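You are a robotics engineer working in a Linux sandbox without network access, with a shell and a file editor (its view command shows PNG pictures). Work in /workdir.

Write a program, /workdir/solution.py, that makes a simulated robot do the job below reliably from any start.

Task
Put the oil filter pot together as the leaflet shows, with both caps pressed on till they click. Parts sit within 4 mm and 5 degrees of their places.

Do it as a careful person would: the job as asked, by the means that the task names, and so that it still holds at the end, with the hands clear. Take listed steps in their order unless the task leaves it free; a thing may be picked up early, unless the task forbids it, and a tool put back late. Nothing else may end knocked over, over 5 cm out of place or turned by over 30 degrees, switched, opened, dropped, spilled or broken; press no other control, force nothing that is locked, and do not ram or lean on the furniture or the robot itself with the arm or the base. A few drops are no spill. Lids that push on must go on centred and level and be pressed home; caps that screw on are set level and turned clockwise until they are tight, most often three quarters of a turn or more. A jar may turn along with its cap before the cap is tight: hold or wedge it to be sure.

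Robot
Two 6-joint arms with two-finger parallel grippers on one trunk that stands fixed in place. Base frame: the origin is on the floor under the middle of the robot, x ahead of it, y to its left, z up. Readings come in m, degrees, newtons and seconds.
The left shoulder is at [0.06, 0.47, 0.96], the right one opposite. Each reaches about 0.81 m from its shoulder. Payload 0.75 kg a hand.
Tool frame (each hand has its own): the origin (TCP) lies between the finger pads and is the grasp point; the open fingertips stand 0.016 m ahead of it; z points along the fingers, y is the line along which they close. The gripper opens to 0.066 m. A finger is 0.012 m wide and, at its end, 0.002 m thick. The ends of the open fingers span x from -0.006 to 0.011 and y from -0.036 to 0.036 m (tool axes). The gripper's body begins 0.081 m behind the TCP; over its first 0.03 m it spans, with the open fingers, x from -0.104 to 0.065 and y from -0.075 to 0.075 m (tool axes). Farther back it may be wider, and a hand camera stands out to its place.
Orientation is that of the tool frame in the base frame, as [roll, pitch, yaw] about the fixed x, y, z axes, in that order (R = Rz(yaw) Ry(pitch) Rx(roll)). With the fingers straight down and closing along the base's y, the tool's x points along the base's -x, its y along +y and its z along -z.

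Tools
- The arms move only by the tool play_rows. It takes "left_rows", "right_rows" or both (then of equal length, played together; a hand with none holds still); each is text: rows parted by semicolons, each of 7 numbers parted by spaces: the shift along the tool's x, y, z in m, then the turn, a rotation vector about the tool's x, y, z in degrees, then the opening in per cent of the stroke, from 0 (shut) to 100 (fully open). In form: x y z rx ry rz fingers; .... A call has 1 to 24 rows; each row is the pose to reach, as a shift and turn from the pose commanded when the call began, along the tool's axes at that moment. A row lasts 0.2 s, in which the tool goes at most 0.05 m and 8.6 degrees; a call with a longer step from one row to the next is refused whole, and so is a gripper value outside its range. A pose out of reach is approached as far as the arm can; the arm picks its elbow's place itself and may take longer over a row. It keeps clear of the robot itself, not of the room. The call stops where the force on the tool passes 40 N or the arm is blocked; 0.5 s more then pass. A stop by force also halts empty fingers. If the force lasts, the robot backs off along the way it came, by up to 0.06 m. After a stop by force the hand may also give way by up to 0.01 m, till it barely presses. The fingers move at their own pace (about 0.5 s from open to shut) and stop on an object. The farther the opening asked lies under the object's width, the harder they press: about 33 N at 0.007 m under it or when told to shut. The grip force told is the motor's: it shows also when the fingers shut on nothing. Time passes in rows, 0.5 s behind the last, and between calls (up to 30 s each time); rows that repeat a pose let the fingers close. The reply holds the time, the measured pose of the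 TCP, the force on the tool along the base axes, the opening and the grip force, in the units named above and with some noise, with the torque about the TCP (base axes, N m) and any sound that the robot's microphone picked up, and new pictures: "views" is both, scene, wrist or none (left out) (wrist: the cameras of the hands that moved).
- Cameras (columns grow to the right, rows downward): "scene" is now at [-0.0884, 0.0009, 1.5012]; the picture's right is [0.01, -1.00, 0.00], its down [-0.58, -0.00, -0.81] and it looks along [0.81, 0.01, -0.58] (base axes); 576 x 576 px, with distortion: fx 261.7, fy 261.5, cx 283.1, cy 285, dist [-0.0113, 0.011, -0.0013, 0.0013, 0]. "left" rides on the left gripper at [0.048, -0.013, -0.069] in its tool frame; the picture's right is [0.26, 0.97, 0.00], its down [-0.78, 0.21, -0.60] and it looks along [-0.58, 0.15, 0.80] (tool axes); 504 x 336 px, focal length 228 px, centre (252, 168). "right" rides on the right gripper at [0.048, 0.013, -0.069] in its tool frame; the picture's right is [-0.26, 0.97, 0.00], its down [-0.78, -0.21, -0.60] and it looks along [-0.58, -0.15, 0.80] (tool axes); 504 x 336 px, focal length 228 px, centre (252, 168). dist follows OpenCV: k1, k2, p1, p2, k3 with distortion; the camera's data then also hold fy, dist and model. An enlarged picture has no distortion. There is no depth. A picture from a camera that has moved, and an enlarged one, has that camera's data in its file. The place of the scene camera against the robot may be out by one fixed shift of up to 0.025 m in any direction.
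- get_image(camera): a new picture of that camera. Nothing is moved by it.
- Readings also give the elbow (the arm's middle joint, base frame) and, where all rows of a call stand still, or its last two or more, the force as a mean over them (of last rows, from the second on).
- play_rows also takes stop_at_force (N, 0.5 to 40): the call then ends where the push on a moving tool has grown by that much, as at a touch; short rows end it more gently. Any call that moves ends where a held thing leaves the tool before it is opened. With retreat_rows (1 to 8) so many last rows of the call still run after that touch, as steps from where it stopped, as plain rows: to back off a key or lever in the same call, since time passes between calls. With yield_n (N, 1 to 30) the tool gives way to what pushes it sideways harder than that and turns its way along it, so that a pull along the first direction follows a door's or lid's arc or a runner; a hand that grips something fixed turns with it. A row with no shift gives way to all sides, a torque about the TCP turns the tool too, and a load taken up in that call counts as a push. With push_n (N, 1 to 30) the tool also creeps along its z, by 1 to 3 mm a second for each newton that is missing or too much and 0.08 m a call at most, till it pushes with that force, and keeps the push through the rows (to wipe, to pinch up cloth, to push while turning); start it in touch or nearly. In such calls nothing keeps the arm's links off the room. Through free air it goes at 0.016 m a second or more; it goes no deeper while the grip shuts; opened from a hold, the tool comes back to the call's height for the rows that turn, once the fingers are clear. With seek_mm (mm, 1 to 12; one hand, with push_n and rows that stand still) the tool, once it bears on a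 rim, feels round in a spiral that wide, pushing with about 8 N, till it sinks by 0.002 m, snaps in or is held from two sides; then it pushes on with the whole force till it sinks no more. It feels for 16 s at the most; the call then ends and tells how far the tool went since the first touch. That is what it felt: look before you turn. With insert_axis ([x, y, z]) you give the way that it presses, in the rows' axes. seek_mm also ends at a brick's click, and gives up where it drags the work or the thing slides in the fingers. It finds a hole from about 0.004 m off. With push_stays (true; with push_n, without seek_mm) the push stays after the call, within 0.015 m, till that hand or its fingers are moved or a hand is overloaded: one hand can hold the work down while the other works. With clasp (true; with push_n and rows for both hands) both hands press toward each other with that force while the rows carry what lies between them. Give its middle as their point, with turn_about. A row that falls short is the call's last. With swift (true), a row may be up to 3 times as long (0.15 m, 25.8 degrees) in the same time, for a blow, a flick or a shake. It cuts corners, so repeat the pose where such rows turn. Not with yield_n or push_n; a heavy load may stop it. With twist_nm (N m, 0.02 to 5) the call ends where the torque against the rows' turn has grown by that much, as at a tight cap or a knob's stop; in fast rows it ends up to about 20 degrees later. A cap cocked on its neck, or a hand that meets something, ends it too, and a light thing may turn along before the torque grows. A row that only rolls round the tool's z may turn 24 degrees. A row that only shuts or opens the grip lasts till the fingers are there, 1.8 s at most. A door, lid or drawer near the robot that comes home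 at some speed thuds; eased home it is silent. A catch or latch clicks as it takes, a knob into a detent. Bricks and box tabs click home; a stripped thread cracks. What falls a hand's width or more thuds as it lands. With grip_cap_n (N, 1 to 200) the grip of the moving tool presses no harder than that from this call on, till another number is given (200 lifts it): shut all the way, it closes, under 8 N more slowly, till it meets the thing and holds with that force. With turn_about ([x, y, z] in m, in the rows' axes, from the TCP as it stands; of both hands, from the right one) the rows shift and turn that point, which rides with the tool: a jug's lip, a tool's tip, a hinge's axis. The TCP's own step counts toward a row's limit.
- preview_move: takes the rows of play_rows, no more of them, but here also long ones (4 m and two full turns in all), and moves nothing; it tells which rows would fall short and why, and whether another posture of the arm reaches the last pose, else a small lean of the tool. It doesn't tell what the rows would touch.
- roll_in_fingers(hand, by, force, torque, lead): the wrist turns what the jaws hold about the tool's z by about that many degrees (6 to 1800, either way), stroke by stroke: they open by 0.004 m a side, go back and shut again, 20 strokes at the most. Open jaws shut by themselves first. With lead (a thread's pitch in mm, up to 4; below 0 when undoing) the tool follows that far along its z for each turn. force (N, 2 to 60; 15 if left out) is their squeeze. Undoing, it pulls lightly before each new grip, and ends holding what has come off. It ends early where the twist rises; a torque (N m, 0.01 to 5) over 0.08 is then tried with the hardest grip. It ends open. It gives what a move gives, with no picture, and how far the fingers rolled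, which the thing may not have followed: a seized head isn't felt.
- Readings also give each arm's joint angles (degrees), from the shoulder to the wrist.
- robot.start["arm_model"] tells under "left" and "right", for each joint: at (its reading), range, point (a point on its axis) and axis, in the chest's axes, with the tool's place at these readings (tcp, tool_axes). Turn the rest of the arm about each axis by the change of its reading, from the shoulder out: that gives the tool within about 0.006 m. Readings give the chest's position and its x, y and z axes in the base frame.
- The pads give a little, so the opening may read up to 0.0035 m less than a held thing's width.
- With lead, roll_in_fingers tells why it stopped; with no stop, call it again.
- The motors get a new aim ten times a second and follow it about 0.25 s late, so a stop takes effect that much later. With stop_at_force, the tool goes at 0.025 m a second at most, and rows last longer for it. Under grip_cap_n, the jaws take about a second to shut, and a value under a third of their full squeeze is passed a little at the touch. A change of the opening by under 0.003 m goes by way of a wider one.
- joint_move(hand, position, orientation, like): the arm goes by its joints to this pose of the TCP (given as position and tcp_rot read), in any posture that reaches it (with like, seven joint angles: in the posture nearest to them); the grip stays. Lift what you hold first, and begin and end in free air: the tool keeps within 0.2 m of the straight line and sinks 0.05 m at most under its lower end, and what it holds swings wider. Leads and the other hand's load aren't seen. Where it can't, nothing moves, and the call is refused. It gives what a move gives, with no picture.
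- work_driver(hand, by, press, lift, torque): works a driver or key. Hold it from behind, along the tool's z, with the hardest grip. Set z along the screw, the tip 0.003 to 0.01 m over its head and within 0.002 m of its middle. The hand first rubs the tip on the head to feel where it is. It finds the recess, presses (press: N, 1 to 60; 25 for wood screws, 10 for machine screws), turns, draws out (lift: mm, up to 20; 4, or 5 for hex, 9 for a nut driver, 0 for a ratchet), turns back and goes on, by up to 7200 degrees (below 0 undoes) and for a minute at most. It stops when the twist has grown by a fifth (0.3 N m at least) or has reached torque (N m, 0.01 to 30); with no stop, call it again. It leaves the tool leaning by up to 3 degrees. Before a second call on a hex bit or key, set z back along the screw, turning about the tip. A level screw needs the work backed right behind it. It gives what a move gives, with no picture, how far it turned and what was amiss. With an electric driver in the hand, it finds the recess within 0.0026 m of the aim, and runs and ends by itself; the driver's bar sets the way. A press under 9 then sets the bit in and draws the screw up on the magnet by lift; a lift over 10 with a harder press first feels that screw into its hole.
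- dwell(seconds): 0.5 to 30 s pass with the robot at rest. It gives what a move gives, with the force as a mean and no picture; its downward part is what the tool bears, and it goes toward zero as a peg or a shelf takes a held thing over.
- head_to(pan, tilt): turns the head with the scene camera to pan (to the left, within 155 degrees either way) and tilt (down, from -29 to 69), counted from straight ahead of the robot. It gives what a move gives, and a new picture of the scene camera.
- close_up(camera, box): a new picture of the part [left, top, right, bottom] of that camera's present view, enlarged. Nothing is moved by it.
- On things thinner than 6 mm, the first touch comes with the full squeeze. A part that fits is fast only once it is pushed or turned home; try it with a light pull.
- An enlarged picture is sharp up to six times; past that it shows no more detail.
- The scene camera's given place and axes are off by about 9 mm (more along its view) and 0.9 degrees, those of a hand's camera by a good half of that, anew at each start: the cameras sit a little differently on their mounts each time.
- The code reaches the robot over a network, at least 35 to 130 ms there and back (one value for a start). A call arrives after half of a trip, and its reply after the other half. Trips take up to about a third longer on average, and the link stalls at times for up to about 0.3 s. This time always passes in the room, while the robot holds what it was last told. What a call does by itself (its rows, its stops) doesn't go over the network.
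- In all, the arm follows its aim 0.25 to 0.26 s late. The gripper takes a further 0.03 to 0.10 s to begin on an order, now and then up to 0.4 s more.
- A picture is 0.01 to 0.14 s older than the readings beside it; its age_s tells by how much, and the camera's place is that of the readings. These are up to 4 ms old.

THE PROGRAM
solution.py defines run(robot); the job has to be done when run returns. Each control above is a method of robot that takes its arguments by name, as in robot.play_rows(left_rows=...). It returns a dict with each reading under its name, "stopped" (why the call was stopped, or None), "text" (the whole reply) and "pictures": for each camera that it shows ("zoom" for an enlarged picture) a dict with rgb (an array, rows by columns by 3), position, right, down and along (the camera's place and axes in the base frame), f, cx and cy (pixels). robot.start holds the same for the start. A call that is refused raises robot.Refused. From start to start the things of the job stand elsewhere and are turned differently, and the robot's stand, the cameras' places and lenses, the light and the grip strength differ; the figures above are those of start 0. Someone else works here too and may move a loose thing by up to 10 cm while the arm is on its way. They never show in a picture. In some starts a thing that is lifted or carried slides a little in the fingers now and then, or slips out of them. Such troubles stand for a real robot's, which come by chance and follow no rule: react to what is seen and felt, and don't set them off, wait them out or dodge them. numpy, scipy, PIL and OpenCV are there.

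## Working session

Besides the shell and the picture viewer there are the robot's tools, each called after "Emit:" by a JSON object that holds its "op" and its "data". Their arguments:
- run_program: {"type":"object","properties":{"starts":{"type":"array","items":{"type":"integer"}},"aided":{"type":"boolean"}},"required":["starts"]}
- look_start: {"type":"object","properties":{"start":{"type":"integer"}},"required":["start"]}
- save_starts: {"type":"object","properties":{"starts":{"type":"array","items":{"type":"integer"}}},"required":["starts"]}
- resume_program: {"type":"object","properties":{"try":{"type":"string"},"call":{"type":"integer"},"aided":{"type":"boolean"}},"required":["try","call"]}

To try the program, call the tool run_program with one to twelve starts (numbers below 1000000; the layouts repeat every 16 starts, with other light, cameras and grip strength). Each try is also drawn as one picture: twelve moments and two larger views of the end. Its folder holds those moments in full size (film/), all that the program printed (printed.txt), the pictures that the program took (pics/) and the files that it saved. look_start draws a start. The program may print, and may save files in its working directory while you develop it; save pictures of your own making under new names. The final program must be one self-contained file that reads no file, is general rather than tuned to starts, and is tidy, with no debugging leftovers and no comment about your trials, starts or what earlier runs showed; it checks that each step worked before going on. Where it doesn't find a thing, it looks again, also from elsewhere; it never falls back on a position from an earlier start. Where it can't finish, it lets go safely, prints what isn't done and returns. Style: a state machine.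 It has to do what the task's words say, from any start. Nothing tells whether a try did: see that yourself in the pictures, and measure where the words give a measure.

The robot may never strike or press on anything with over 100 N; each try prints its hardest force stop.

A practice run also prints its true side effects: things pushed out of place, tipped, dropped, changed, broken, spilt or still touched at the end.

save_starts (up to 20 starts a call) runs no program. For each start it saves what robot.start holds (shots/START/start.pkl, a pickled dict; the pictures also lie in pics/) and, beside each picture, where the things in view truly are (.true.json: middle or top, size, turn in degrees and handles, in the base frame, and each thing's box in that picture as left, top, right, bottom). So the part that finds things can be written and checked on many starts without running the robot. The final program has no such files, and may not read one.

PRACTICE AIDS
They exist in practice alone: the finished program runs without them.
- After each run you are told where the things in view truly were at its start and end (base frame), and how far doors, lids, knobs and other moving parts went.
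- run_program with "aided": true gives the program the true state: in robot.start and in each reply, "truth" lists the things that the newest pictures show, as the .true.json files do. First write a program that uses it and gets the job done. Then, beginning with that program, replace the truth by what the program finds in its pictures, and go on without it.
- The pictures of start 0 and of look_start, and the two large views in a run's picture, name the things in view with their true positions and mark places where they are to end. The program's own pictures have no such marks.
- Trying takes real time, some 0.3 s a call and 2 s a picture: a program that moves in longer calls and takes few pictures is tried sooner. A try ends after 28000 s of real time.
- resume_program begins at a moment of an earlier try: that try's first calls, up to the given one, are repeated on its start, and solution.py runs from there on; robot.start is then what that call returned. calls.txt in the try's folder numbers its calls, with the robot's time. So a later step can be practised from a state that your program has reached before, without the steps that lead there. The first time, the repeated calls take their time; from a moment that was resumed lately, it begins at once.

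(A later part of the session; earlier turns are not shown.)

```bash
cd /workdir && cat src/20_shapes.py src/25_leaflet.py src/30_vision.py
```

```text
# ---------------------------------------------------------------- shapes of the parts and of the hands

# Distances beyond this one all count the same.
FAR = 0.04


class Body:
    """A solid that lies within a ball round its middle. Points are given in its own frame."""

    middle, ball = np.zeros(3), 0.0

    def distance(self, points):
        raise NotImplementedError

    def blocks(self, points, eyes, slack, step=1.2 * MM):
        """Which points the body hides from an eye, or each from its own."""
        lengths = np.linalg.norm(eyes - points, axis=1)
        rays, to_middle = (eyes - points) / lengths[:, None], self.middle - points
        nearest = (to_middle * rays).sum(1)
        near = ((to_middle ** 2).sum(1) - nearest ** 2 < self.ball ** 2) & (nearest > -self.ball)
        steps = np.clip(nearest[near, None] + span(self.ball, step), 0, lengths[near, None])
        blocked = np.zeros(len(points), bool)
        blocked[near] = (self.distance(points[near, None] + steps[..., None] * rays[near, None]) < slack).any(1)
        return blocked


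class Shape(Body):
    """A turned body, given in mm from the middle of its foot.

    profile is its section as (radius, height), rims are its circular edges, walls its upright cylinder faces as
    (radius, bottom, top), tubes what sticks out of it in its x-z plane as (from, to, radius), ripple the depth
    of the flutes round it, and bead the radius to which its first rim is rolled.
    """

    CELL, BORDER = 0.5 * MM, 0.06

    def __init__(self, profile, rims, walls=(), tubes=(), ripple=0, bead=0):
        profile, self.ripple, self.bead = np.array(profile) * MM, ripple * MM, bead * MM
        self.radius, self.height = profile.max(0)
        self.foot_radius = profile[profile[:, 1] == 0, 0].max()
        self.rims = np.array(rims) * MM
        self.tubes = [(np.array(a) * MM, np.array(b) * MM, r * MM) for a, b, r in tubes]
        self.sides = [(UP * low * MM, UP * high * MM, r * MM) for r, low, high in walls] + self.tubes
        self.extent = max([self.radius] + [np.hypot(*b[:2]) + r for _, b, r in self.tubes])
        self.middle, self.ball = UP * self.height / 2, np.hypot(self.extent, self.height / 2)
        self.skin = np.vstack([circle(r, z, int(r / 0.002) + 6) for r, z in profile if r > 0.7 * self.radius]
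                              + [sample_line(a, b, 6)[0] for a, b, _ in self.tubes])
        cells = (np.array([self.height + 2 * self.BORDER, self.radius + self.BORDER]) / self.CELL).astype(int)
        solid = np.zeros(cells, np.uint8)
        cv2.fillPoly(solid, [np.rint((profile + [0, self.BORDER]) / self.CELL).astype(np.int32)], 1)
        outside, inside = (cv2.distanceTransform(m, cv2.DIST_L2, 5) for m in (1 - solid, solid))
        self.depths = (outside - np.maximum(inside - 1, 0)) * self.CELL

    def distance(self, points):
        """Signed distance from the surface."""
        (rows, columns), x, y, z = self.depths.shape, points[..., 0], points[..., 1], points[..., 2]
        row = np.clip((z + self.BORDER) / self.CELL + 0.5, 0, rows - 1).astype(np.int32)
        column = np.minimum(np.sqrt(x * x + y * y) / self.CELL + 0.5, columns - 1).astype(np.int32)
        distance = self.depths.take(row * columns + column)
        if self.tubes:
            near = (np.abs(y) < FAR) & (np.abs(x) < self.extent + FAR) & (z < self.height + FAR)
            x, y, z, least = x[near], y[near], z[near], distance[near]
            for (x0, _, z0), (x1, _, z1), radius in ((a.tolist(), b.tolist(), r) for a, b, r in self.tubes):
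                share = np.clip(((x - x0) * (x1 - x0) + (z - z0) * (z1 - z0)) / ((x1 - x0) ** 2 + (z1 - z0) ** 2), 0, 1)
                away = np.sqrt((x - x0 - share * (x1 - x0)) ** 2 + y * y + (z - z0 - share * (z1 - z0)) ** 2)
                least = np.minimum(least, away - radius)
            distance[near] = least
        return distance

    def underside(self, spacing):
        """Points on the faces that show from below."""
        across, levels = span(self.radius, spacing), np.arange(0, self.height, MM)
        columns = lattice(across, across, levels).reshape(-1, len(levels), 3)
        solid = self.distance(columns) <= 0
        return columns[np.arange(len(columns)), solid.argmax(1)][solid.any(1)]

    def edges(self, eye, spacing):
        """Points on the rims and on the outlines of the round faces as seen from an eye, with their directions."""
        pieces = []
        for radius, height in self.rims:
            angles = np.linspace(0, 2 * np.pi, int(np.clip(2 * np.pi * radius / spacing, 12, 100)), endpoint=False)
            c, s = np.cos(angles), np.sin(angles)
            pieces.append((np.column_stack([radius * c, radius * s, height + 0 * c]), np.column_stack([-s, c, 0 * c])))
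        points, tangents = join(pieces + side_lines(self.sides, eye, spacing))
        free = ~self.blocks(points, eye, -0.4 * MM)
        if not self.bead:
            return points[free], tangents[free]
        rolled = np.arange(len(points)) < len(pieces[0][0])
        core, outward = points - UP * self.bead, unit(np.cross(tangents, eye - points) + 1e-12)
        inner, outer = rolled & free, rolled & free & (outward[:, 2] > -0.2)
        return join([((core - self.bead * outward)[inner], tangents[inner]),
                     ((core + self.bead * outward)[outer], tangents[outer]),
                     (points[free & ~rolled], tangents[free & ~rolled])])


def side_lines(cylinders, eye, spacing):
    """Points and directions along the straight outlines of cylinders, as seen from an eye."""
    pieces = [(np.zeros((0, 3)), np.zeros((0, 3)))]
    for a, b, radius in cylinders:
        axis = unit(b - a)
        toward = eye - a - (eye - a) @ axis * axis
        cosine = radius / np.linalg.norm(toward)
        count = int(min(np.linalg.norm(np.cross(b - a, unit(eye - a))) / spacing, 15))
        for side in (1, -1) if cosine < 0.9 and count else ():
            out = radius * (cosine * unit(toward) + side * np.sqrt(1 - cosine ** 2) * np.cross(axis, unit(toward)))
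            pieces.append(sample_line(a + out, b + out, count))
    return pieces


def ring(height, ripple=0):
    radius, hole = 27 - ripple / 4, 7.5 - ripple / 2
    return Shape([(7.5, 0), (27, 0), (27, height), (7.5, height)], [(radius, height), (radius, 0), (hole, height)],
                 [(radius, 0, height)], ripple=ripple)


def cap(radius, height):
    return Shape([(0, 0), (radius, 0), (radius, height), (0, height)], [(radius - 0.2, height - 0.2), (radius, 0)],
                 [(radius, 0, height)])


SPOUT_OUT, SPOUT_TOP = 105.5, 117
POT_BODY = dict(profile=[(0, 0), (62, 0), (65.7, 3), (65.7, 124.5), (62.4, 124.5), (62.4, 3), (0, 3)],
                rims=[(64.5, 125), (65, 2.5)], walls=[(65.7, 6, 118)], bead=1.5)
POT_TUBES = [((66, 0, 22), (SPOUT_OUT, 0, 55), 7), ((SPOUT_OUT, 0, 55), (SPOUT_OUT, 0, SPOUT_TOP - 6), 7),
             ((-66, 0, 30), (-104, 0, 35), 6.6), ((-108.5, 0, 40), (-108.5, 0, 93), 6.6),
             ((-66, 0, 101), (-102, 0, 101), 6.6)]
SHAPES = {
    'pot': Shape(**POT_BODY, tubes=POT_TUBES),
    'bowl': Shape([(0, 0), (53, 0), (60.5, 34), (60.5, 69), (69, 69), (69, 72), (58.1, 72), (58.1, 34), (51, 4), (6, 4),
                   (6, 46), (4, 52.3), (0, 52.3)], [(69, 72), (58.1, 72), (51, 4), (4, 52.3), (53, 0)], [(6, 8, 42)]),
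    'support disc': ring(9),
    'felt ring': ring(10),
    'cartridge': ring(18, 1.1),
    'clamp cap': cap(17, 14),
    'strainer': Shape([(0, 0), (53, 0), (56.5, 13.5), (69, 13.5), (69, 16.5), (53.8, 16.5), (51, 2), (6.7, 2), (6.7, 30),
                       (0, 30)], [(69, 16.5), (53.8, 16.5), (10.9, 2)], [(6.7, 5, 27)]),
    'lid': Shape([(0, 25), (31, 25), (48, 9), (48, 0), (52, 0), (52, 7.1), (69, 7.1), (69, 10.2), (53.8, 10.2), (32.7, 28.5),
                  (8, 28.5), (8, 38), (14.7, 38), (14.7, 51), (0, 51)],
                 [(69, 10.2), (53.8, 10.2), (14.3, 49.5)], [(14.7, 39, 49)]),
    'spout cap': cap(11.5, 18),
    'spout': Shape([(0, 0), (7, 0), (7, SPOUT_TOP - 3), (5.75, SPOUT_TOP), (0, SPOUT_TOP)],
                   [(5.75, SPOUT_TOP), (4.52, SPOUT_TOP)], [(6.9, 85, SPOUT_TOP - 4)], ripple=0.2),
}
# The shapes without what depends on their turn.
BODIES = {**SHAPES, 'pot': Shape(**POT_BODY)}
# The room that a part may take up once it has been moved.
ROAMING = {name: cap(shape.extent / MM + 100, shape.height / MM) for name, shape in SHAPES.items()}

# A finger's sections in the tool frame: z, least and most x, and how far its two faces lie outside the opening.
FINGER = np.array([(16, -2, 8, 0, 2.5), (-20, -14, 15.5, 3, 16), (-36, -19, 19, 4, 24), (-46, -25, 27, 6, 27),
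                   (-56, -28, 26, 7, 27), (-81, -20, 12, 8, 28)]) * MM
# The boxes of the hand's body: rail, camera, housing and wrist.
HAND_BOXES = np.array([[(-30, 35), (-75, 75), (-112, -81)], [(36, 65), (-27, 27), (-88, -58)],
                       [(-104, -45), (-25, 25), (-145, -81)], [(-40, 40), (-40, 40), (-230, -112)]]) * MM
FOREARM_SHAPE = cap(42, 300)
PINCH_X, TIP_Z = 2.8 * MM, 16 * MM


class HandShape(Body):
    """A hand with its fingers some way apart. skin holds points on its surface, and padding their margins."""

    middle, ball = np.array([0, 0, -0.1]), 0.145

    def __init__(self, gap):
        self.gap = gap
        depths = np.arange(TIP_Z, FINGER[-1, 0], -0.005)
        x0, x1, t0, t1 = self.section(depths)
        fingers = np.vstack([np.column_stack([x, side * (gap / 2 + t), depths]) for side in (1, -1)
                             for x, t in ((x0, t0), (x0, t1), (x1, t0), (x1, t1), ((x0 + x1) / 2, t1))])
        grids = [lattice(*[np.linspace(a, b, int((b - a) / 0.018) + 2) for a, b in box]) for box in HAND_BOXES]
        body = np.vstack([grid[box_distance(grid, box) > -1e-6] for grid, box in zip(grids, HAND_BOXES)])
        self.skin, self.padding = np.vstack([fingers, body]), np.r_[np.zeros(len(fingers)), np.full(len(body), 4 * MM)]

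    @staticmethod
    def section(depths):
        return [np.interp(-depths, -FINGER[:, 0], column) for column in FINGER.T[1:]]

    def distance(self, points):
        x, out, z = points[..., 0], np.abs(points[..., 1]) - self.gap / 2, points[..., 2]
        x0, x1, t0, t1 = self.section(z)
        fingers = reduce(np.maximum, [x0 - x, x - x1, t0 - out, out - t1, z - TIP_Z, FINGER[-1, 0] - z])
        return reduce(np.minimum, [fingers] + [box_distance(points, box) for box in HAND_BOXES])


@lru_cache(maxsize=None)
def hand_shape(millimetres):
    return HandShape(millimetres * MM)


def finger_pieces(gap):
    """The fingers as convex bodies, each given by its corners."""
    pieces = []
    for side in (1, -1):
        sections = [lattice((x0, x1), side * (gap / 2 + np.array([t0, t1])), [z]) for z, x0, x1, t0, t1 in FINGER]
        pieces += [np.vstack(pair) for pair in zip(sections, sections[1:])]
    return pieces


def finger_outline(gap):
    """The straight edges by which the hand's camera sees the fingertips."""
    pieces = []
    for side in (1, -1):
        near, far, inner, corner, outer = np.array(
            [(7.7, 0, 16), (-2, 0, 16), (-14.8, 3.6, -20), (7.7, 2.3, 16), (15.3, 17.6, -20)]) * MM + [0, gap / 2, 0]
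        flip = np.array([1, side, 1])
        pieces += [sample_line(a * flip, b * flip, n) for a, b, n in ((near, far, 8), (far, inner, 20), (corner, outer, 20))]
    return join(pieces)


# ---------------------------------------------------------------- the leaflet: what goes where, in which order

@dataclass(frozen=True)
class Seat:
    """The part that takes another, and how much play that one has on it. Heights are those of its foot above the pot's
    foot, in mm: when it is home, when it first could touch, and the highest from which it may slide home by itself."""
    host: str
    play: float
    home: float
    entry: float
    release: float = None
    out: float = 0


SEATS = {
    'bowl': Seat('pot', 8, 55.5, 124.5),
    'support disc': Seat('bowl', 3.5, 59.5, 107.8, 100),
    'felt ring': Seat('bowl', 3.5, 68.5, 107.8, 100),
    'cartridge': Seat('bowl', 3.5, 78.5, 107.8, 100),
    'clamp cap': Seat('bowl', 3.2, 97, 107.8),
    'strainer': Seat('bowl', 5, 114, 127.5),
    'lid': Seat('strainer', 1.8, 123.4, 130.5),
    'spout cap': Seat('spout', 2, 102, SPOUT_TOP, out=SPOUT_OUT),
}
LARGE = ('pot', 'bowl', 'strainer', 'lid')
RINGS = ('support disc', 'felt ring', 'cartridge')
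CAPS = ('clamp cap', 'spout cap')
SMALL = RINGS + CAPS
# How far above its entry a part is brought in, in mm.
HEADROOM = 20


def home_height(name):
    return SEATS[name].home if name in SEATS else 0


def seat_pose(pot, name, height=None):
    return pot @ frame(np.array([SEATS[name].out, 0, SEATS[name].home if height is None else height]) * MM)


# ---------------------------------------------------------------- pictures

def camera_pose(picture):
    u, _, vt = np.linalg.svd(np.column_stack([picture['right'], picture['down'], picture['along']]))
    return frame(picture['position'], u @ vt)


class Lens:
    """A pinhole camera at some pose, with a mask of what its own fingers hide."""

    def __init__(self, focal, centre, size, pose):
        self.focal, self.centre, self.size, self.pose = focal, np.array(centre), np.array(size), pose
        self.hidden = np.zeros(self.size[::-1], np.uint8)

    @property
    def eye(self):
        return self.pose[:3, 3]

    def local(self, points):
        return (points - self.eye) @ self.pose[:3, :3]

    def project(self, points):
        p = self.local(points)
        return self.centre + self.focal * p[..., :2] / np.maximum(p[..., 2:], 1e-3)

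    def pixel_size(self, point):
        return max(self.local(point)[2], 0.03) / self.focal

    def frames(self, pixels, border=3):
        return ((pixels > border) & (pixels < self.size - 1 - border)).all(-1)

    def index(self, pixels):
        pixels = np.clip(np.rint(pixels), 0, self.size - 1).astype(np.int32)
        return pixels[..., 1], pixels[..., 0]

    def shows(self, pixels):
        return self.frames(pixels) & (self.hidden[self.index(pixels)] == 0)

    def hide(self, corners, margin=3):
        """Mask the convex body with these corners."""
        corners = corners[self.local(corners)[:, 2] > 0.004]
        if len(corners) > 2:
            hull = cv2.convexHull(np.clip(self.project(corners), -20000, 20000).astype(np.int32))
            cv2.fillConvexPoly(self.hidden, hull, 1)
            cv2.polylines(self.hidden, [hull], True, 1, 2 * margin + 1)


class View(Lens):
    """A hand's picture, with its colour gradients."""

    BINS = 12

    def __init__(self, picture, pose, hand, joints):
        self.rgb, self.hand, self.joints = picture['rgb'], hand, joints
        super().__init__(picture['f'], (picture['cx'] - 0.5, picture['cy'] - 0.5), self.rgb.shape[1::-1], pose)
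        tone = cv2.GaussianBlur(np.sqrt(self.rgb.astype(np.float32) / 255 + 0.02), (0, 0), 1.1)
        self.gx = cv2.Sobel(tone, cv2.CV_32F, 1, 0, scale=1 / 8)
        self.gy = cv2.Sobel(tone, cv2.CV_32F, 0, 1, scale=1 / 8)
        self.grain = max(0.002, float(np.percentile(np.sqrt((self.gx ** 2 + self.gy ** 2).sum(2))[::3, ::3], 35)))
        self.bystanders = []
        self._maps = {}

    @property
    def tool(self):
        return self.pose @ inverse(self.hand.mount)

    def coarse(self, point, pixel):
        """The view with no finer pixels than this at a point."""
        share = self.pixel_size(point) / max(pixel, 1e-9)
        if share > 0.9:
            return self
        rgb = cv2.resize(self.rgb, None, fx=share, fy=share, interpolation=cv2.INTER_AREA)
        cx, cy = (self.centre + 0.5) * share
        view = View(dict(rgb=rgb, f=self.focal * share, cx=cx, cy=cy), self.pose, self.hand, self.joints)
        view.hidden = cv2.resize(self.hidden, rgb.shape[1::-1], interpolation=cv2.INTER_NEAREST)
        view.bystanders, view.grain = self.bystanders, min(view.grain, self.grain)
        return view

    def without(self, bodies):
        """The view with some convex bodies masked, each given by its corners."""
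        view = copy(self)
        view.hidden = self.hidden.copy()
        for corners in bodies:
            view.hide(corners, 2)
        return view

    def normals(self, points, tangents):
        pixels = self.project(points)
        along = unit(self.project(points + 1e-4 * tangents) - pixels + 1e-12)
        return pixels, np.stack([along[..., 1], -along[..., 0]], -1)

    def colours(self, points):
        pixels = self.project(points)
        return self.rgb[self.index(pixels[self.shows(pixels)])].astype(float)

    def strength(self, slope):
        """How surely a gradient of this size is an edge, from 0 to 1."""
        excess = np.maximum(slope - 2 * self.grain, 0)
        return excess / (excess + 2 * self.grain)

    def edge_maps(self, slack):
        """For each direction, a map of the edges that lie within some pixels."""
        if slack not in self._maps:
            xx, yy, xy = (self.gx ** 2).sum(2), (self.gy ** 2).sum(2), (self.gx * self.gy).sum(2)
            direction, slope = 0.5 * np.arctan2(2 * xy, xx - yy), np.sqrt(xx + yy)
            u, v = np.meshgrid(*(np.arange(n, dtype=np.float32) for n in self.size))
            du, dv = np.cos(direction), np.sin(direction)
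            crest = np.ones(slope.shape, bool)
            for side in (1, -1):
                crest &= slope >= cv2.remap(slope, u + side * du, v + side * dv, cv2.INTER_LINEAR)
            sure = self.strength(slope) * crest * (self.hidden == 0)
            sure[:2] = sure[-2:] = sure[:, :2] = sure[:, -2:] = 0
            maps = []
            for k in range(self.BINS):
                agree = np.clip((np.cos(2 * (direction - k * np.pi / self.BINS)) - 0.7) / 0.2, 0, 1)
                near = cv2.dilate((sure * agree).astype(np.float32), np.ones((2 * slack + 1,) * 2, np.uint8))
                near = cv2.GaussianBlur(near, (0, 0), 0.4 + 0.4 * slack)
                maps.append(near - 0.7 * cv2.blur(near, (8 * slack + 9,) * 2))
            self._maps[slack] = np.stack(maps)
        return self._maps[slack]

    def edge_scores(self, points, tangents, shifts, slack):
        """How well an outline lies on edges after each of the shifts."""
        maps = self.edge_maps(slack)
        normals = self.normals(points + shifts.mean(0), tangents)[1]
        bins = np.rint(np.arctan2(normals[:, 1], normals[:, 0]) / np.pi * self.BINS).astype(int) % self.BINS
        offsets = (bins * maps[0].size).astype(np.int32)
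        points, scores = self.local(points).astype(np.float32), []
        for chunk in np.array_split((shifts @ self.pose[:3, :3]).astype(np.float32), len(shifts) // 500 + 1):
            scale = np.float32(self.focal) / np.maximum(points[:, 2] + chunk[:, 2:], np.float32(1e-3))
            u, v = (np.clip((points[:, k] + chunk[:, k, None]) * scale + np.float32(self.centre[k] + 0.5),
                            0, float(self.size[k] - 1)).astype(np.int32) for k in (0, 1))
            scores.append(maps.take(offsets + v * int(self.size[0]) + u).mean(1))
        return np.concatenate(scores)

    def nearest_edges(self, pixels, normals, reach):
        """Offset along each normal to the likeliest edge, and how sure that edge is."""
        steps = span(reach, 0.5)
        grid = (pixels[:, None] + steps[:, None] * normals[:, None]).astype(np.float32)
        gx, gy = (cv2.remap(g, grid[..., 0], grid[..., 1], cv2.INTER_CUBIC) for g in (self.gx, self.gy))
        nx, ny = normals[:, None, :1], normals[:, None, 1:]
        across = np.linalg.norm(gx * nx + gy * ny, axis=2)
        along = np.linalg.norm(gy * nx - gx * ny, axis=2)[:, 1:-1]
        before, middle, after = across[:, :-2], across[:, 1:-1], across[:, 2:]
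        sure = self.strength(middle) * ((middle > before) & (middle >= after) & (middle > 2 * along))
        best = (np.arange(len(pixels)), (sure * np.exp(-2 * (steps[1:-1] / reach) ** 2)).argmax(1))
        bend = np.minimum(before[best] - 2 * middle[best] + after[best], -1e-9)
        return steps[1:-1][best[1]] + np.clip(0.25 * (before[best] - after[best]) / bend, -0.25, 0.25), sure[best]


@dataclass
class Fit:
    """A body's pose in a picture. support is the share of its visible outline that lies on edges, least that share in
    the weakest direction, and seen the share of the outline that is visible."""
    pose: np.ndarray
    support: float = 0.0
    seen: float = 0.0
    covariance: np.ndarray = None
    least: float = 0.0

    @property
    def score(self):
        return self.support * np.sqrt(self.seen)

    @property
    def credible(self):
        return self.support > 0.5 and self.least > 0.2 and self.seen > 0.16


def fit_outline(view, outline, start, expected, spread, reaches):
    """Move a body until its outline lies on the picture's edges.

    outline(pose) gives the visible edge points and their directions in the body's frame, and the share of the
    whole outline that they make up. spread is how far the pose may lie from the expected one (m, degrees).
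    """
    pose, stiffness = start.copy(), np.diag(1 / np.asarray(spread, float) ** 2)
    for reach in reaches:
        points, tangents, seen = outline(pose)
        if len(points) < 12:
            return Fit(pose)
        pixels, normals = view.normals(apply(pose, points), tangents @ pose[:3, :3].T)
        offsets, sure = view.nearest_edges(pixels, normals, reach)
        targets = pixels + offsets[:, None] * normals
        for _ in range(4):
            world = apply(pose, points)
            local = view.local(world)
            errors = ((view.project(world) - targets) * normals).sum(1)
            slant = -(normals * local[:, :2]).sum(1) / local[:, 2]
            pull = (np.column_stack([normals, slant]) * view.focal / local[:, 2:]) @ view.pose[:3, :3].T
            jacobian = np.hstack([pull, np.radians(np.cross(world - pose[:3, 3], pull))])
            weights = sure / (1 + (errors / max(0.5, reach / 4)) ** 2) * min(1, 60 / len(points)) / 0.5 ** 2
            away = np.r_[pose[:3, 3] - expected[:3, 3], turn_vector(pose[:3, :3] @ expected[:3, :3].T)]
            covariance = np.linalg.inv(jacobian.T @ (weights[:, None] * jacobian) + stiffness)
            step = -covariance @ (jacobian.T @ (weights * errors) + stiffness @ away)
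            pose = frame(pose[:3, 3] + step[:3], turn(step[3:]) @ pose[:3, :3])
    borne = np.minimum(1.6 * sure, 1) * np.exp(-(errors / 1.2) ** 2)
    facing = (normals @ circle(1, 0, 24)[:12, :2].T) ** 4 + 1e-3
    return Fit(pose, borne.mean(), seen, covariance, (borne @ facing / facing.sum(0)).min())


def peaks(places, scores, count, apart):
    """The best-scoring places, no two of them close together."""
    chosen, left = [], np.argsort(-scores)[:20000]
    while len(left) and len(chosen) < count:
        chosen.append(left[0])
        left = left[np.linalg.norm(places[left] - places[left[0]], axis=1) > apart]
    return chosen
```

```bash
cd /workdir && cat src/55_scene.py; cat dev/off.py; ls runs | tail -30
```

```text
# ---------------------------------------------------------------- the scene

class Scene:
    """What is known of the board and of the parts, and the means to find it out.

    fitted lists the parts that are in place. The pose of a lost part only tells where it was last.
    """

    def __init__(self, hands):
        self.hands = hands
        self.poses, self.fitted, self.lost = {}, [], set()
        self.board, self.wood, self.surveyed = None, {}, []

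    @property
    def pending(self):
        return [name for name in SEATS if name not in self.fitted]

    @property
    def crown(self):
        """The uppermost large part of the pot as it stands."""
        return [name for name in ['pot', *self.fitted] if name in LARGE][-1]

    def partner(self, hand):
        return next(other for other in self.hands if other is not hand)

    def place(self, name):
        return self.poses[name][:3, 3]

    @property
    def unsure(self):
        return self.lost.union(self.fitted if 'pot' in self.lost else ())

    def others(self, *names):
        return [((ROAMING if name in self.unsure else SHAPES)[name], pose)
                for name, pose in self.poses.items() if name not in names]

    def sure_others(self, *names):
        return self.others(*names, *self.unsure)

    def before(self, view, *names):
        """What may stand before these parts in a view."""
        return self.sure_others(*names) + view.bystanders + [(Board, self.board)] * (self.board is not None)

    def put(self, name, pose):
        self.poses[name] = pose
        self.lost.discard(name)
        self.poses.update({part: seat_pose(self.poses['pot'], part) for part in self.fitted})

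    def fit(self, name):
        self.fitted.append(name)
        self.put(name, seat_pose(self.poses['pot'], name))

    def supposing(self, name, pose):
        """A copy of the scene with one part elsewhere."""
        scene = copy(self)
        scene.poses, scene.fitted, scene.lost = dict(self.poses), list(self.fitted), set(self.lost)
        scene.put(name, pose)
        return scene

    # -- the first survey

    def find_large(self, views):
        """Find the large parts, and calibrate the arms on them."""
        rough = [s for view in views for name in LARGE for s in rough_sightings(view, name)]
        stands = {}
        while rough:
            def company(seed):
                near = [s for s in rough if s.name == seed.name and level_distance(s.pose, seed.pose) < 0.06]
                return list({s.view: s for s in sorted(near, key=lambda s: s.score)}.values())[::-1]
            group = max(map(company, rough), key=lambda group: sum(s.score ** 3 for s in group))
            stands[group[0].name] = group
            rough = [s for s in rough if s.name not in stands and level_distance(s.pose, group[0].pose) > 0.1]
        for reach in (7, 4, None):
            stands = {name: group for name, group in stands.items() if group}
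            if not stands:
                return
            places = calibrate(self.hands, list(stands.values()))
            self.poses = {name: frame(place) for name, place in zip(stands, places)}
            for view in views:
                view.pose = view.hand.true_pose(view.joints) @ view.hand.mount
            if reach:
                stands = {name: self.sightings(views, name, reach) for name in stands}

    def sightings(self, views, name, reach):
        found, pose = [], self.poses[name]
        others = [(BODIES[other], p) for other, p in self.poses.items() if other != name]
        for view in views:
            if np.linalg.norm(pose[:3, 3] - view.eye) < SIGHT + 0.05:
                fit = settle_on_edges(view, BODIES[name], pose, pose, [0.02] * 3 + [6, 6, 1], others, reach)
                if fit.support > 0.55 and fit.seen > 0.45:
                    found.append(Sighting(view, name, fit))
        return found

    def find_spout(self, views, habit=0.0):
        """Turn the pot's model until spout and handle lie where the pictures show them, the one red and the other not.

        habit is what it counts for that the pot has kept its turn.
        """
        shape, angles = SHAPES['pot'], np.arange(0, 360, 2)
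        spout, handle = (sample_line(a, b, 8)[0] for a, b, _ in shape.tubes[1::2])
        scores = habit * np.exp(-(wrap(angles - bearing(self.poses['pot'][:, 0])) / 12) ** 2)
        for view in (view for view in views if np.linalg.norm(self.place('pot') - view.eye) < SIGHT + 0.05):
            crown = self.poses[self.crown]
            fit = refine(view, BODIES[self.crown], crown, 0.008, 0.5, self.before(view, self.crown))
            place = self.place('pot') + (fit.pose - crown)[:3, 3] * (fit.support > 0.55 and fit.seen > 0.4)
            others = self.before(view, 'pot') + [(BODIES['pot'], frame(place))]
            for k, angle in enumerate(angles):
                pose = frame(place, about_z(angle))
                points, tangents = join(side_lines(shape.tubes, apply(inverse(pose), view.eye), 0.006))
                points = apply(pose, np.vstack([spout, handle, points]))
                free = unhidden(view, points, others)
                wrong = is_red(view.rgb[view.index(view.project(points[:16]))].T.astype(float)) != (np.arange(16) < 8)
                scores[k] -= 0.03 * np.sum(wrong & free[:16])
                if free[16:].any():
                    scores[k] += free[16:].mean() * view.edge_scores(
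                        points[16:][free[16:]], tangents[free[16:]] @ pose[:3, :3].T, np.zeros((1, 3)), 2)[0]
        note('spout', angles[scores.argmax()], scores.max().round(2), scores[np.abs(wrap(angles - angles[scores.argmax()])) > 20].max().round(2))
        self.put('pot', frame(self.place('pot'), about_z(angles[scores.argmax()])))

    def find_board(self, views):
        """Lay the board's rectangle where it is brighter inside than just outside.

        Parts may hide most of its ends, so it counts too that it lies evenly under the pot and under the row of parts.
        """
        cell, best = 0.0025, -np.inf
        across, along = span(0.25, cell), span(0.75, 4 * cell)
        wide, long, strip = int(2 * BOARD_HALF[0] / cell), int(2 * BOARD_HALF[1] / 4 / cell), 6
        views = [view.without([apply(pose, shape.skin) for shape, pose in self.others()]) for view in views]
        for yaw in span(3, 0.5):
            origin = frame((*self.place('pot')[:2], BOARD_Z), about_z(yaw))
            light = top_view(views, apply(origin, lattice(across, along, [0]))).reshape(len(across), -1)
            sides, ends = steps_in(light, strip), steps_in(light.T, 2).T
            sides = cv2.boxFilter(sides, -1, (long, 1), normalize=False)
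            ends = cv2.boxFilter(ends, -1, (1, wide), normalize=False) / 4
            near, far = np.roll(sides, wide // 2, 0), -np.roll(sides, -wide // 2, 0)
            right, left = np.roll(ends, long // 2, 1), -np.roll(ends, -long // 2, 1)
            scores = near + far + 2 * np.minimum(near, far) + 2 * (right + left)
            row = [apply(inverse(origin), self.place(name))[1] for name in self.poses]
            for middle in (0, (min(row) + max(row)) / 2):
                scores -= np.interp(np.abs(along - middle), (0.01, 0.04, 0.2), (0, 5, 12))
            scores[np.abs(across) > 0.1] = -np.inf
            if scores.max() > best:
                i, j = np.unravel_index(scores.argmax(), scores.shape)
                best, self.board = scores.max(), origin @ frame((across[i], along[j], 0))

    def learn_colours(self, views):
        """The board's colour in each camera is the measure for all others."""
        points = apply(self.board, lattice(span(0.085, 0.017), span(0.45, 0.015), [0]))
        for hand in self.hands:
            colours = [view.colours(points[unhidden(view, points, self.others())]) for view in views if view.hand is hand]
            self.wood[hand.side] = np.median(np.vstack(colours), 0) + 1

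    def chances(self, name, spots):
        """How likely a lost part is at each spot: near where it was last, or where the first pictures didn't reach."""
        chances = np.interp(Board.beside(apply(inverse(self.board), spots)), (0.045, 0.1), (0.07, 0.005))
        if name in self.poses:
            away = np.linalg.norm((spots - self.place(name))[:, :2], axis=1)
            return chances + np.interp(away, (0.02, 0.05, 0.11, 0.15), (8, 1, 1, 0))
        for view in self.surveyed:
            chances[unhidden(view, spots, self.sure_others()) & (np.linalg.norm(spots - view.eye, axis=1) < SIGHT)] *= 0.7
        return chances

    # -- loose parts

    def resting_places(self, name, step, around=None, radius=None):
        """The ways a part can lie, as (rotation, feet): flat on board or counter, or aslant on the board's edge.

        A part that is fitted goes wherever the pot can.
        """
        shape, height = (BODIES['pot'], home_height(name) * MM) if name in self.fitted else (BODIES[name], 0)
        if around is None:
            feet = work_area(step, [BOARD_Z])
        else:
            feet = lattice(around[0] + span(radius, step), around[1] + span(radius, step), [BOARD_Z])
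        out = Board.beside(apply(inverse(self.board), feet))
        ways = [(np.eye(3), np.vstack([feet[out < 0.008],
                                       feet[out > shape.foot_radius - 0.01] - UP * (BOARD_Z - COUNTER_Z)]))]
        for side in (1, -1):
            for tilt in (15, 20, 26, 33, 41) if name in SMALL else (6, 8, 11):
                angle = np.radians(tilt)
                out = (BOARD_Z - COUNTER_Z) / np.tan(angle) - shape.foot_radius * np.cos(angle)
                if -0.004 < out < shape.foot_radius:
                    feet = lattice(side * (BOARD_HALF[0] + out + span(0.009, step)), span(BOARD_HALF[1], step),
                                   [COUNTER_Z - BOARD_Z + shape.foot_radius * np.sin(angle)])
                    ways.append((self.board[:3, :3] @ about_y(side * tilt), apply(self.board, feet)))
        for rotation, feet in ways:
            feet = feet[apply(inverse(self.board), feet)[:, 0] > -0.145]
            if around is not None:
                feet = feet[np.linalg.norm(feet[:, :2] - around[:2], axis=1) < radius]
            for other, pose in self.sure_others(name):
                feet = feet[other.distance(apply(inverse(pose), feet + UP * 0.008)) > 0.5 * min(shape.radius, 0.03)]
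            if len(feet):
                yield rotation, feet + rotation[:, 2] * height

    def relief(self, name, points):
        """These points, each put on the uppermost of counter, board and other parts."""
        heights = np.where(Board.beside(apply(inverse(self.board), points)) < 0, BOARD_Z, COUNTER_Z)
        for shape, pose in self.sure_others(name):
            middle = apply(pose, shape.middle)
            near, levels = np.linalg.norm((points - middle)[:, :2], axis=1) < shape.ball, middle[2] + span(shape.ball, 2 * MM)
            solid = shape.distance(apply(inverse(pose), points[near, None] * [1, 1, 0] + levels[:, None] * UP)) < MM
            heights[near] = np.maximum(heights[near], (solid * levels).max(1))
        return np.column_stack([points[:, :2], heights])

    def landing_places(self, name, step=0.003):
        """The ways a part can lie that has fallen onto others, as (rotation, feet): in its seat, or borne from all sides."""
        shape, seat, pitch = SHAPES[name], seat_pose(self.poses['pot'], name), 6 if name in LARGE else 10
        yield seat[:3, :3], seat[:3, 3] + lattice(span(0.006, step), span(0.006, step), [0])
        skin = np.vstack([shape.skin, shape.underside(0.01)]) - shape.middle
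        reach, grid = span(0.18, step), span(0.27, step)
        middles = self.place(name) * [1, 1, 0] + lattice(reach, reach, [0])
        relief = self.relief(name, self.place(name) + lattice(grid, grid, [0]))[:, 2].reshape(len(grid), -1) - BOARD_Z
        windows = sliding_window_view(relief.astype(np.float32), (len(reach),) * 2)
        for tilt in np.arange(8) * pitch:
            for heading in np.linspace(0, 360, int(360 * np.sin(np.radians(tilt)) / pitch) + 1, endpoint=False):
                rotation = about_z(heading) @ about_y(tilt)
                points = (skin @ rotation.T).astype(np.float32)
                below = windows[tuple(np.rint(points[:, :2] / step).astype(int).T + len(windows) // 2)].reshape(len(skin), -1)
                heights = (below - points[:, 2:]).max(0)
                touching = below - points[:, 2:] > heights - 0.006
                sides = (circle(1, 0, 8) @ points.T > -step).astype(np.float32)
                borne = (sides @ touching).all(0) & (touching & (below > 0)).any(0)
                yield rotation, middles[borne] + (BOARD_Z + heights[borne, None]) * UP - rotation @ shape.middle

    def recognise(self, view, name, around=None, radius=None, doubt=0.0, landings=()):
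        """The fits of a part in a view that have its outline and its colour, the best first."""
        shape, others = BODIES[name], self.before(view, name)
        view = view if around is None else view.coarse(around, shape.ripple)
        pixel = 0.0015 if around is None else view.pixel_size(around)
        step = float(np.clip(5 * pixel, 0.001, 0.003))
        slack = int(np.clip(round(0.6 * step / pixel), 1, 4))
        poses = likeliest(view, shape, self.resting_places(name, step, around, radius), slack, 5, 0.003)
        poses += likeliest(view, shape, landings, slack, 10, shape.radius / 6)
        fits = [refine(view, shape, pose, 0.007, 2, others) if name in LARGE else
                settle_on_edges(view, shape, pose, pose, [0.004, 0.004, 0.002, 2.5, 2.5, 1], others, 2 * slack + 2)
                for pose in poses]
        return sorted((fit for fit in fits if self.accepts(view, name, fit, doubt)), key=lambda fit: -fit.score)

    def pinpoint(self, view, name, pose):
        """A part's pose in a view that shows closely where it is expected; None if it isn't there."""
        poses = [fit.pose for fit in self.recognise(view, name, pose[:3, 3], 0.02)[:1]] + [pose]
        fits = [refine(view, BODIES[name], start, 0.005, 1.5, self.before(view, name)) for start in poses]
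        fits = [fit for fit in fits if fit.support > 0.55 and self.accepts(view, name, fit)]
        if not fits:
            return None
        found = max(fits, key=lambda fit: fit.score).pose
        return frame(found[:3, 3], turn_onto(pose[:3, 2], found[:3, 2]) @ pose[:3, :3])

    def accepts(self, view, name, fit, doubt=0.0):
        return min(fit.support - 0.45, fit.least - 0.2, fit.seen - 0.4) > -doubt and self.looks_like(view, name, fit.pose)

    def looks_like(self, view, name, pose):
        paint = paint_of(view, name, pose, self.before(view, name))
        if paint is None:
            return name == 'pot'
        if name in LARGE:
            return is_red(paint[0]) == (name in ('pot', 'lid'))
        (red, green, blue), speckle = paint[0] / self.wood[view.hand.side], paint[1]
        if speckle > 0.25:
            return name == 'support disc' and blue > red
        return {'felt ring': green > 0.85 and blue > red,
                'cartridge': green < 0.85 and blue > red,
                'clamp cap': red > 0.7 and blue < 0.75 * red and green > 0.45 * red,
                'spout cap': green < 1.15 and blue > 0.9 * red}.get(name, False)

    def find_small(self, views, name):
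        """Put a small part where the most views agree on it. It counts as lost unless they show it clearly."""
        fits, most = [], 0.0
        for view in views:
            fits.append(self.recognise(view, name))
            for fit in (fit for group in fits for fit in group):
                votes = 0.01 * fit.score + sum(
                    max([other.score ** 3 for other in group if level_distance(other.pose, fit.pose) < 0.012], default=0)
                    for group in fits)
                if votes > most:
                    best, most = fit, votes
            if most > 1:
                break
        if most > 0.1:
            self.poses[name] = best.pose
        if most < 0.35:
            self.lost.add(name)
        note('votes', name, len(fits), round(most, 2))


def top_view(views, points):
    """The mean logarithm of the brightness with which the views show these points; nan where none does."""
    total, count = np.zeros(len(points)), np.zeros(len(points))
    for view in views:
        pixels = view.project(points)
        shown = view.shows(pixels) & (np.linalg.norm(points - view.eye, axis=1) < SIGHT + 0.1)
        total[shown] += np.log(view.rgb[view.index(pixels[shown])][:, 1] + 20.0)
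        count += shown
    return np.where(count > 0, total / np.maximum(count, 1), np.nan)


def steps_in(light, strip):
    """How much brighter the strip after each row is than the strip before it."""
    rise = sum(np.roll(light, -k, 0) - np.roll(light, k, 0) for k in range(1, strip + 1)) / strip
    return np.clip(np.nan_to_num(rise), -0.6, 0.6)
# offline: rebuild the job at a snapshot and the view of a call
from lib import *
exec(open('/workdir/dev/devrun.py').read().split('def run(robot)')[0])
def note(*a): print(*a)
def sketch(*a): pass
import lib; lib.note=note; lib.sketch=sketch
class Stub:
    pass
def at(run,call):
    d=glob.glob(f'/workdir/runs/{run}*')[0]; L=load(run); S=_pickle.load(open(d+'/snaps.pkl','rb')); first=S[0][0]
    s=[s for s in S if s[0]<call][-1]; r=Stub(); r.start=[e['r'] for e in L[:call-first+1] if 'left_position' in e['r']][-1]
    job=_restore(r,s[2]); e=L[call-first]; view=None
    if e['r']['pictures']:
        h=[h for h in job.hands if h.side==e['kw']['camera']][0]
        view=h.view_of(list(e['r']['pictures'].values())[0]); view.bystanders=job.scene.partner(h).bodies
    return job,view
def snaps(run):
    d=glob.glob(f'/workdir/runs/{run}*')[0]; L=load(run); S=_pickle.load(open(d+'/snaps.pkl','rb'))
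    def snap(i):
        r=Stub(); r.start={**L[0]['r'],**S[i][3]}
        return _restore(r,S[i][2])
    return L,S,snap
028_start16
028_start19
028_start26
028_start29
029_start25
029_start27
029_start30
029_start45
030_start41
030_start43
031_start17
031_start18
031_start20
031_start21
032_start17
032_start18
032_start21
032_start43
033_start17
034_start18
035_start21
036_start22
036_start24
036_start28
036_start31
036_start32
036_start35
036_start39
036_start42
037_start39
```

```bash
cd /workdir && ls runs/036_start24; cat runs/036_start24/notes.txt | tail -90; ls dev
```

```text
calls.txt
film
film.png
log.pkl
notes.txt
pics
printed.txt
sketches.pkl
snaps.pkl
solution.py
183 PLAN lid right True 4.7 lean 40 [ 418.   40. 1049.]
183 == APPROACH 753s cpu 98
183 go right 1 9
185 closely right lid [ 0.8 -0.5 -1.   0.1  0.2]
185 == GRASP 761s cpu 99
190 down False [ 0.1 -0.1 -0.4] 0.0289 True
190 lift [11. 28.]
191 == CARRY 774s cpu 99
191 go right 2 5
192 face left True
192 go left 1 21
193 == ALIGN 784s cpu 99
194    right lid sup 0.63 0.60 seen 0.54 [ 0.4 -0.7 -0.4  0.3 -0.2]
194    right strainer sup 0.00 0.00 seen 0.00 [0. 0. 0. 0. 0.]
195    left lid sup 0.66 0.60 seen 0.90 [-0.8 -0.6  1.2 -0.4 -0.1]
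195    left strainer sup 0.85 0.79 seen 0.48 [-1.8 -0.4  3.6 -1.3  0.8]
195 measured [0, 0, 1] [16.8 24.1 -0.4] 149.2 1.4
198 nudged [ 0.2 -0.2  0. ] 129.7
199    right lid sup 0.59 0.54 seen 0.54 [ 0.1  0.6  0.2 -0.2  0.1]
199    right strainer sup 0.00 0.00 seen 0.00 [0. 0. 0. 0. 0.]
200    left lid sup 0.69 0.63 seen 0.88 [-1.2  0.7  2.2 -0.4 -0. ]
200    left strainer sup 0.00 0.00 seen 0.00 [-0.  -2.4 -5.5 -0.9 -1.3]
200 measured [0, 0, 1] [ 0.2 -0.9  0. ] 130.6 0.6
201 nudged [ 0.5  0.2 -0. ] 129.6
202 nudged [-0.5  1.  -0. ] 130.1
203 nudged [ 0.2  1.1 -0. ] 131.6
204 nudged [ 0.   0.6 -0. ] 134.5
205 nudged [ 0.   0.6 -0. ] 134.9
206 nudged [-0.6  0.   0. ] 135.6
207    right lid sup 0.62 0.38 seen 0.59 [ 2.2  1.7  0.3 -1.2  1.5]
207    right strainer sup 0.00 0.00 seen 0.00 [0. 0. 0. 0. 0.]
208    left lid sup 0.71 0.67 seen 0.88 [-1.1  0.1  1.9 -0.5 -0.2]
208    left strainer sup 0.84 0.73 seen 0.16 [-0.5  0.9  1.6  1.2 -1. ]
208 measured [0, 0, 1] [-0.9 -0.1  0. ] 135.7 0.7
208 == INSERT 817s cpu 103
209 inserted False 122.7 124.4 [6.5, 8.5, 2.3] [-1.5 -1.4  0.1] False
210 nudged [ 0.1  0.3 -0. ] 122.0
210 == RELEASE 828s cpu 103
212 == INSPECT 832s cpu 103
214    right lid sup 0.59 0.54 seen 0.30 [-4.8 -3.7 -1.5 -2.4  4. ]
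214    right strainer sup 0.81 0.74 seen 0.23 [2.2 1.5 0.3 0.2 0.4]
215    left lid sup 0.69 0.64 seen 0.95 [-3.2 -1.7 -0.1  1.2 -1.2]
215    left strainer sup 0.65 0.43 seen 0.18 [-3.5 -0.6  1.5  0.4  1.2]
215 measured [0, 1, 0, 1] [ 1.4  2.5 -0.1] 119.2 2.0
215 SITS lid True False
215 == CHOOSE 836s cpu 105
215 PLAN spout cap left True 1.4 lean 15 [ 375.  135. 1027.]
215 == APPROACH 837s cpu 105
215 go right 1 9
216 go left 1 3
218 closely left spout cap [-1.4 -0.6  0.4 -0.2 -0.1]
218 == GRASP 847s cpu 106
226 down False [-0.5 -0.8  0.1] 0.0222 True
226 lift [10.  7.]
227 == CARRY 864s cpu 106
227 go left 3 0
228 face right True
228 go right 1 21
229 == ALIGN 879s cpu 106
230    left spout cap sup 0.88 0.81 seen 0.66 [ 0.   0.8  0.9  1.  -0.5]
230    left spout sup 0.80 0.77 seen 0.92 [ 2.2 -0.9  1.9 -1.  -0.7]
231    right spout cap sup 0.84 0.71 seen 0.74 [ 3.9  2.9  0.9  2.  -0.8]
231    right spout sup 0.74 0.60 seen 0.79 [ 3.5  0.4 -2.1 -1.   0.7]
231 measured [0, 1, 0, 1] [ 1.1 -0.6  0. ] 154.0 2.3
234 nudged [-0.2  0.2 -0. ] 123.5
235    left spout cap sup 0.80 0.78 seen 0.70 [ 0.1  0.6  0.4 -0.3  0.9]
235    left spout sup 0.92 0.88 seen 0.14 [-0.6  0.6 -0.  -0.1  0.3]
236    right spout cap sup 0.83 0.72 seen 0.75 [ 3.3  1.3 -0.1  0.8  0.4]
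236    right spout sup 0.74 0.56 seen 0.50 [1.6 2.  0.6 1.  0.5]
236 measured [0, 0, 1] [-0.6 -0.2  0. ] 123.7 0.6
236 == INSERT 895s cpu 108
237 inserted False 105.9 99 [4.5, -2.7, 5.7] [-0.2  0.2 -0. ] False
238 inserted False 105.3 99 [2.7, -0.9, 10.1] [-0.3  0.5 -0. ] False
238 == PRESS 908s cpu 108
239 HEARD snap
239 push 9 104.7 [0.1, 0.0, 8.7] [-0. -0.  0.] True
240 eased 104.7 [1.5, -0.4, 8.8] True
240 == RELEASE 927s cpu 108
242 == INSPECT 935s cpu 108
244    left spout cap sup 0.76 0.70 seen 1.00 [-0.4 -0.2  3.2 -0.5  0.7]
244    left spout sup 0.00 0.00 seen 0.00 [0. 0. 0. 0. 0.]
245    right spout cap sup 0.80 0.70 seen 0.78 [ 3.3 -0.6  3.3  0.4  1. ]
245    right spout sup 0.00 0.00 seen 0.00 [ 3.6 -0.4  0.1  0.   0. ]
245 measured [0, 0, 1] [-0.2  0.7 -0. ] 104.9 0.9
245 SITS spout cap True True
245 == CHOOSE 939s cpu 108
245 == WITHDRAW 939s cpu 108
245 go left 1 3
246 go right 1 21
247 END None
base.py
c1.py
c2.py
c3.py
c4.py
c5.py
c6.py
cart.py
cmd.py
cover.py
devrun.py
drops.py
e1.py
e2.py
e3.py
e4.py
e5.py
e6.py
ed.py
f1.py
f2.py
f3.py
f4.py
fg.py
fg2.py
final.sh
fs.py
g1.py
g2.py
g3.py
g4.py
geo.py
geo2.py
geo3.py
gist.sh
inject.py
ins.py
insp.py
land.py
lib.py
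lint.py
m1.py
m2.py
m3.py
m4.py
m5.py
m6.py
margins.py
mk.sh
mock.py
mock2.py
nt.sh
off.py
p1.py
p2.py
p3.py
p4.py
pa.py
pb.py
rim.py
rim2.py
rim3.py
ringcol.py
ro.py
ro2.py
s1.py
s2.py
s3.py
s4.py
s5.py
s6.py
s7.py
s8.py
sk.py
slips.py
spset.py
sup.py
sur.py
surv.py
t.py
top.py
tr.py
v1.py
v2.py
vis0.py
wait.py
why.py
```

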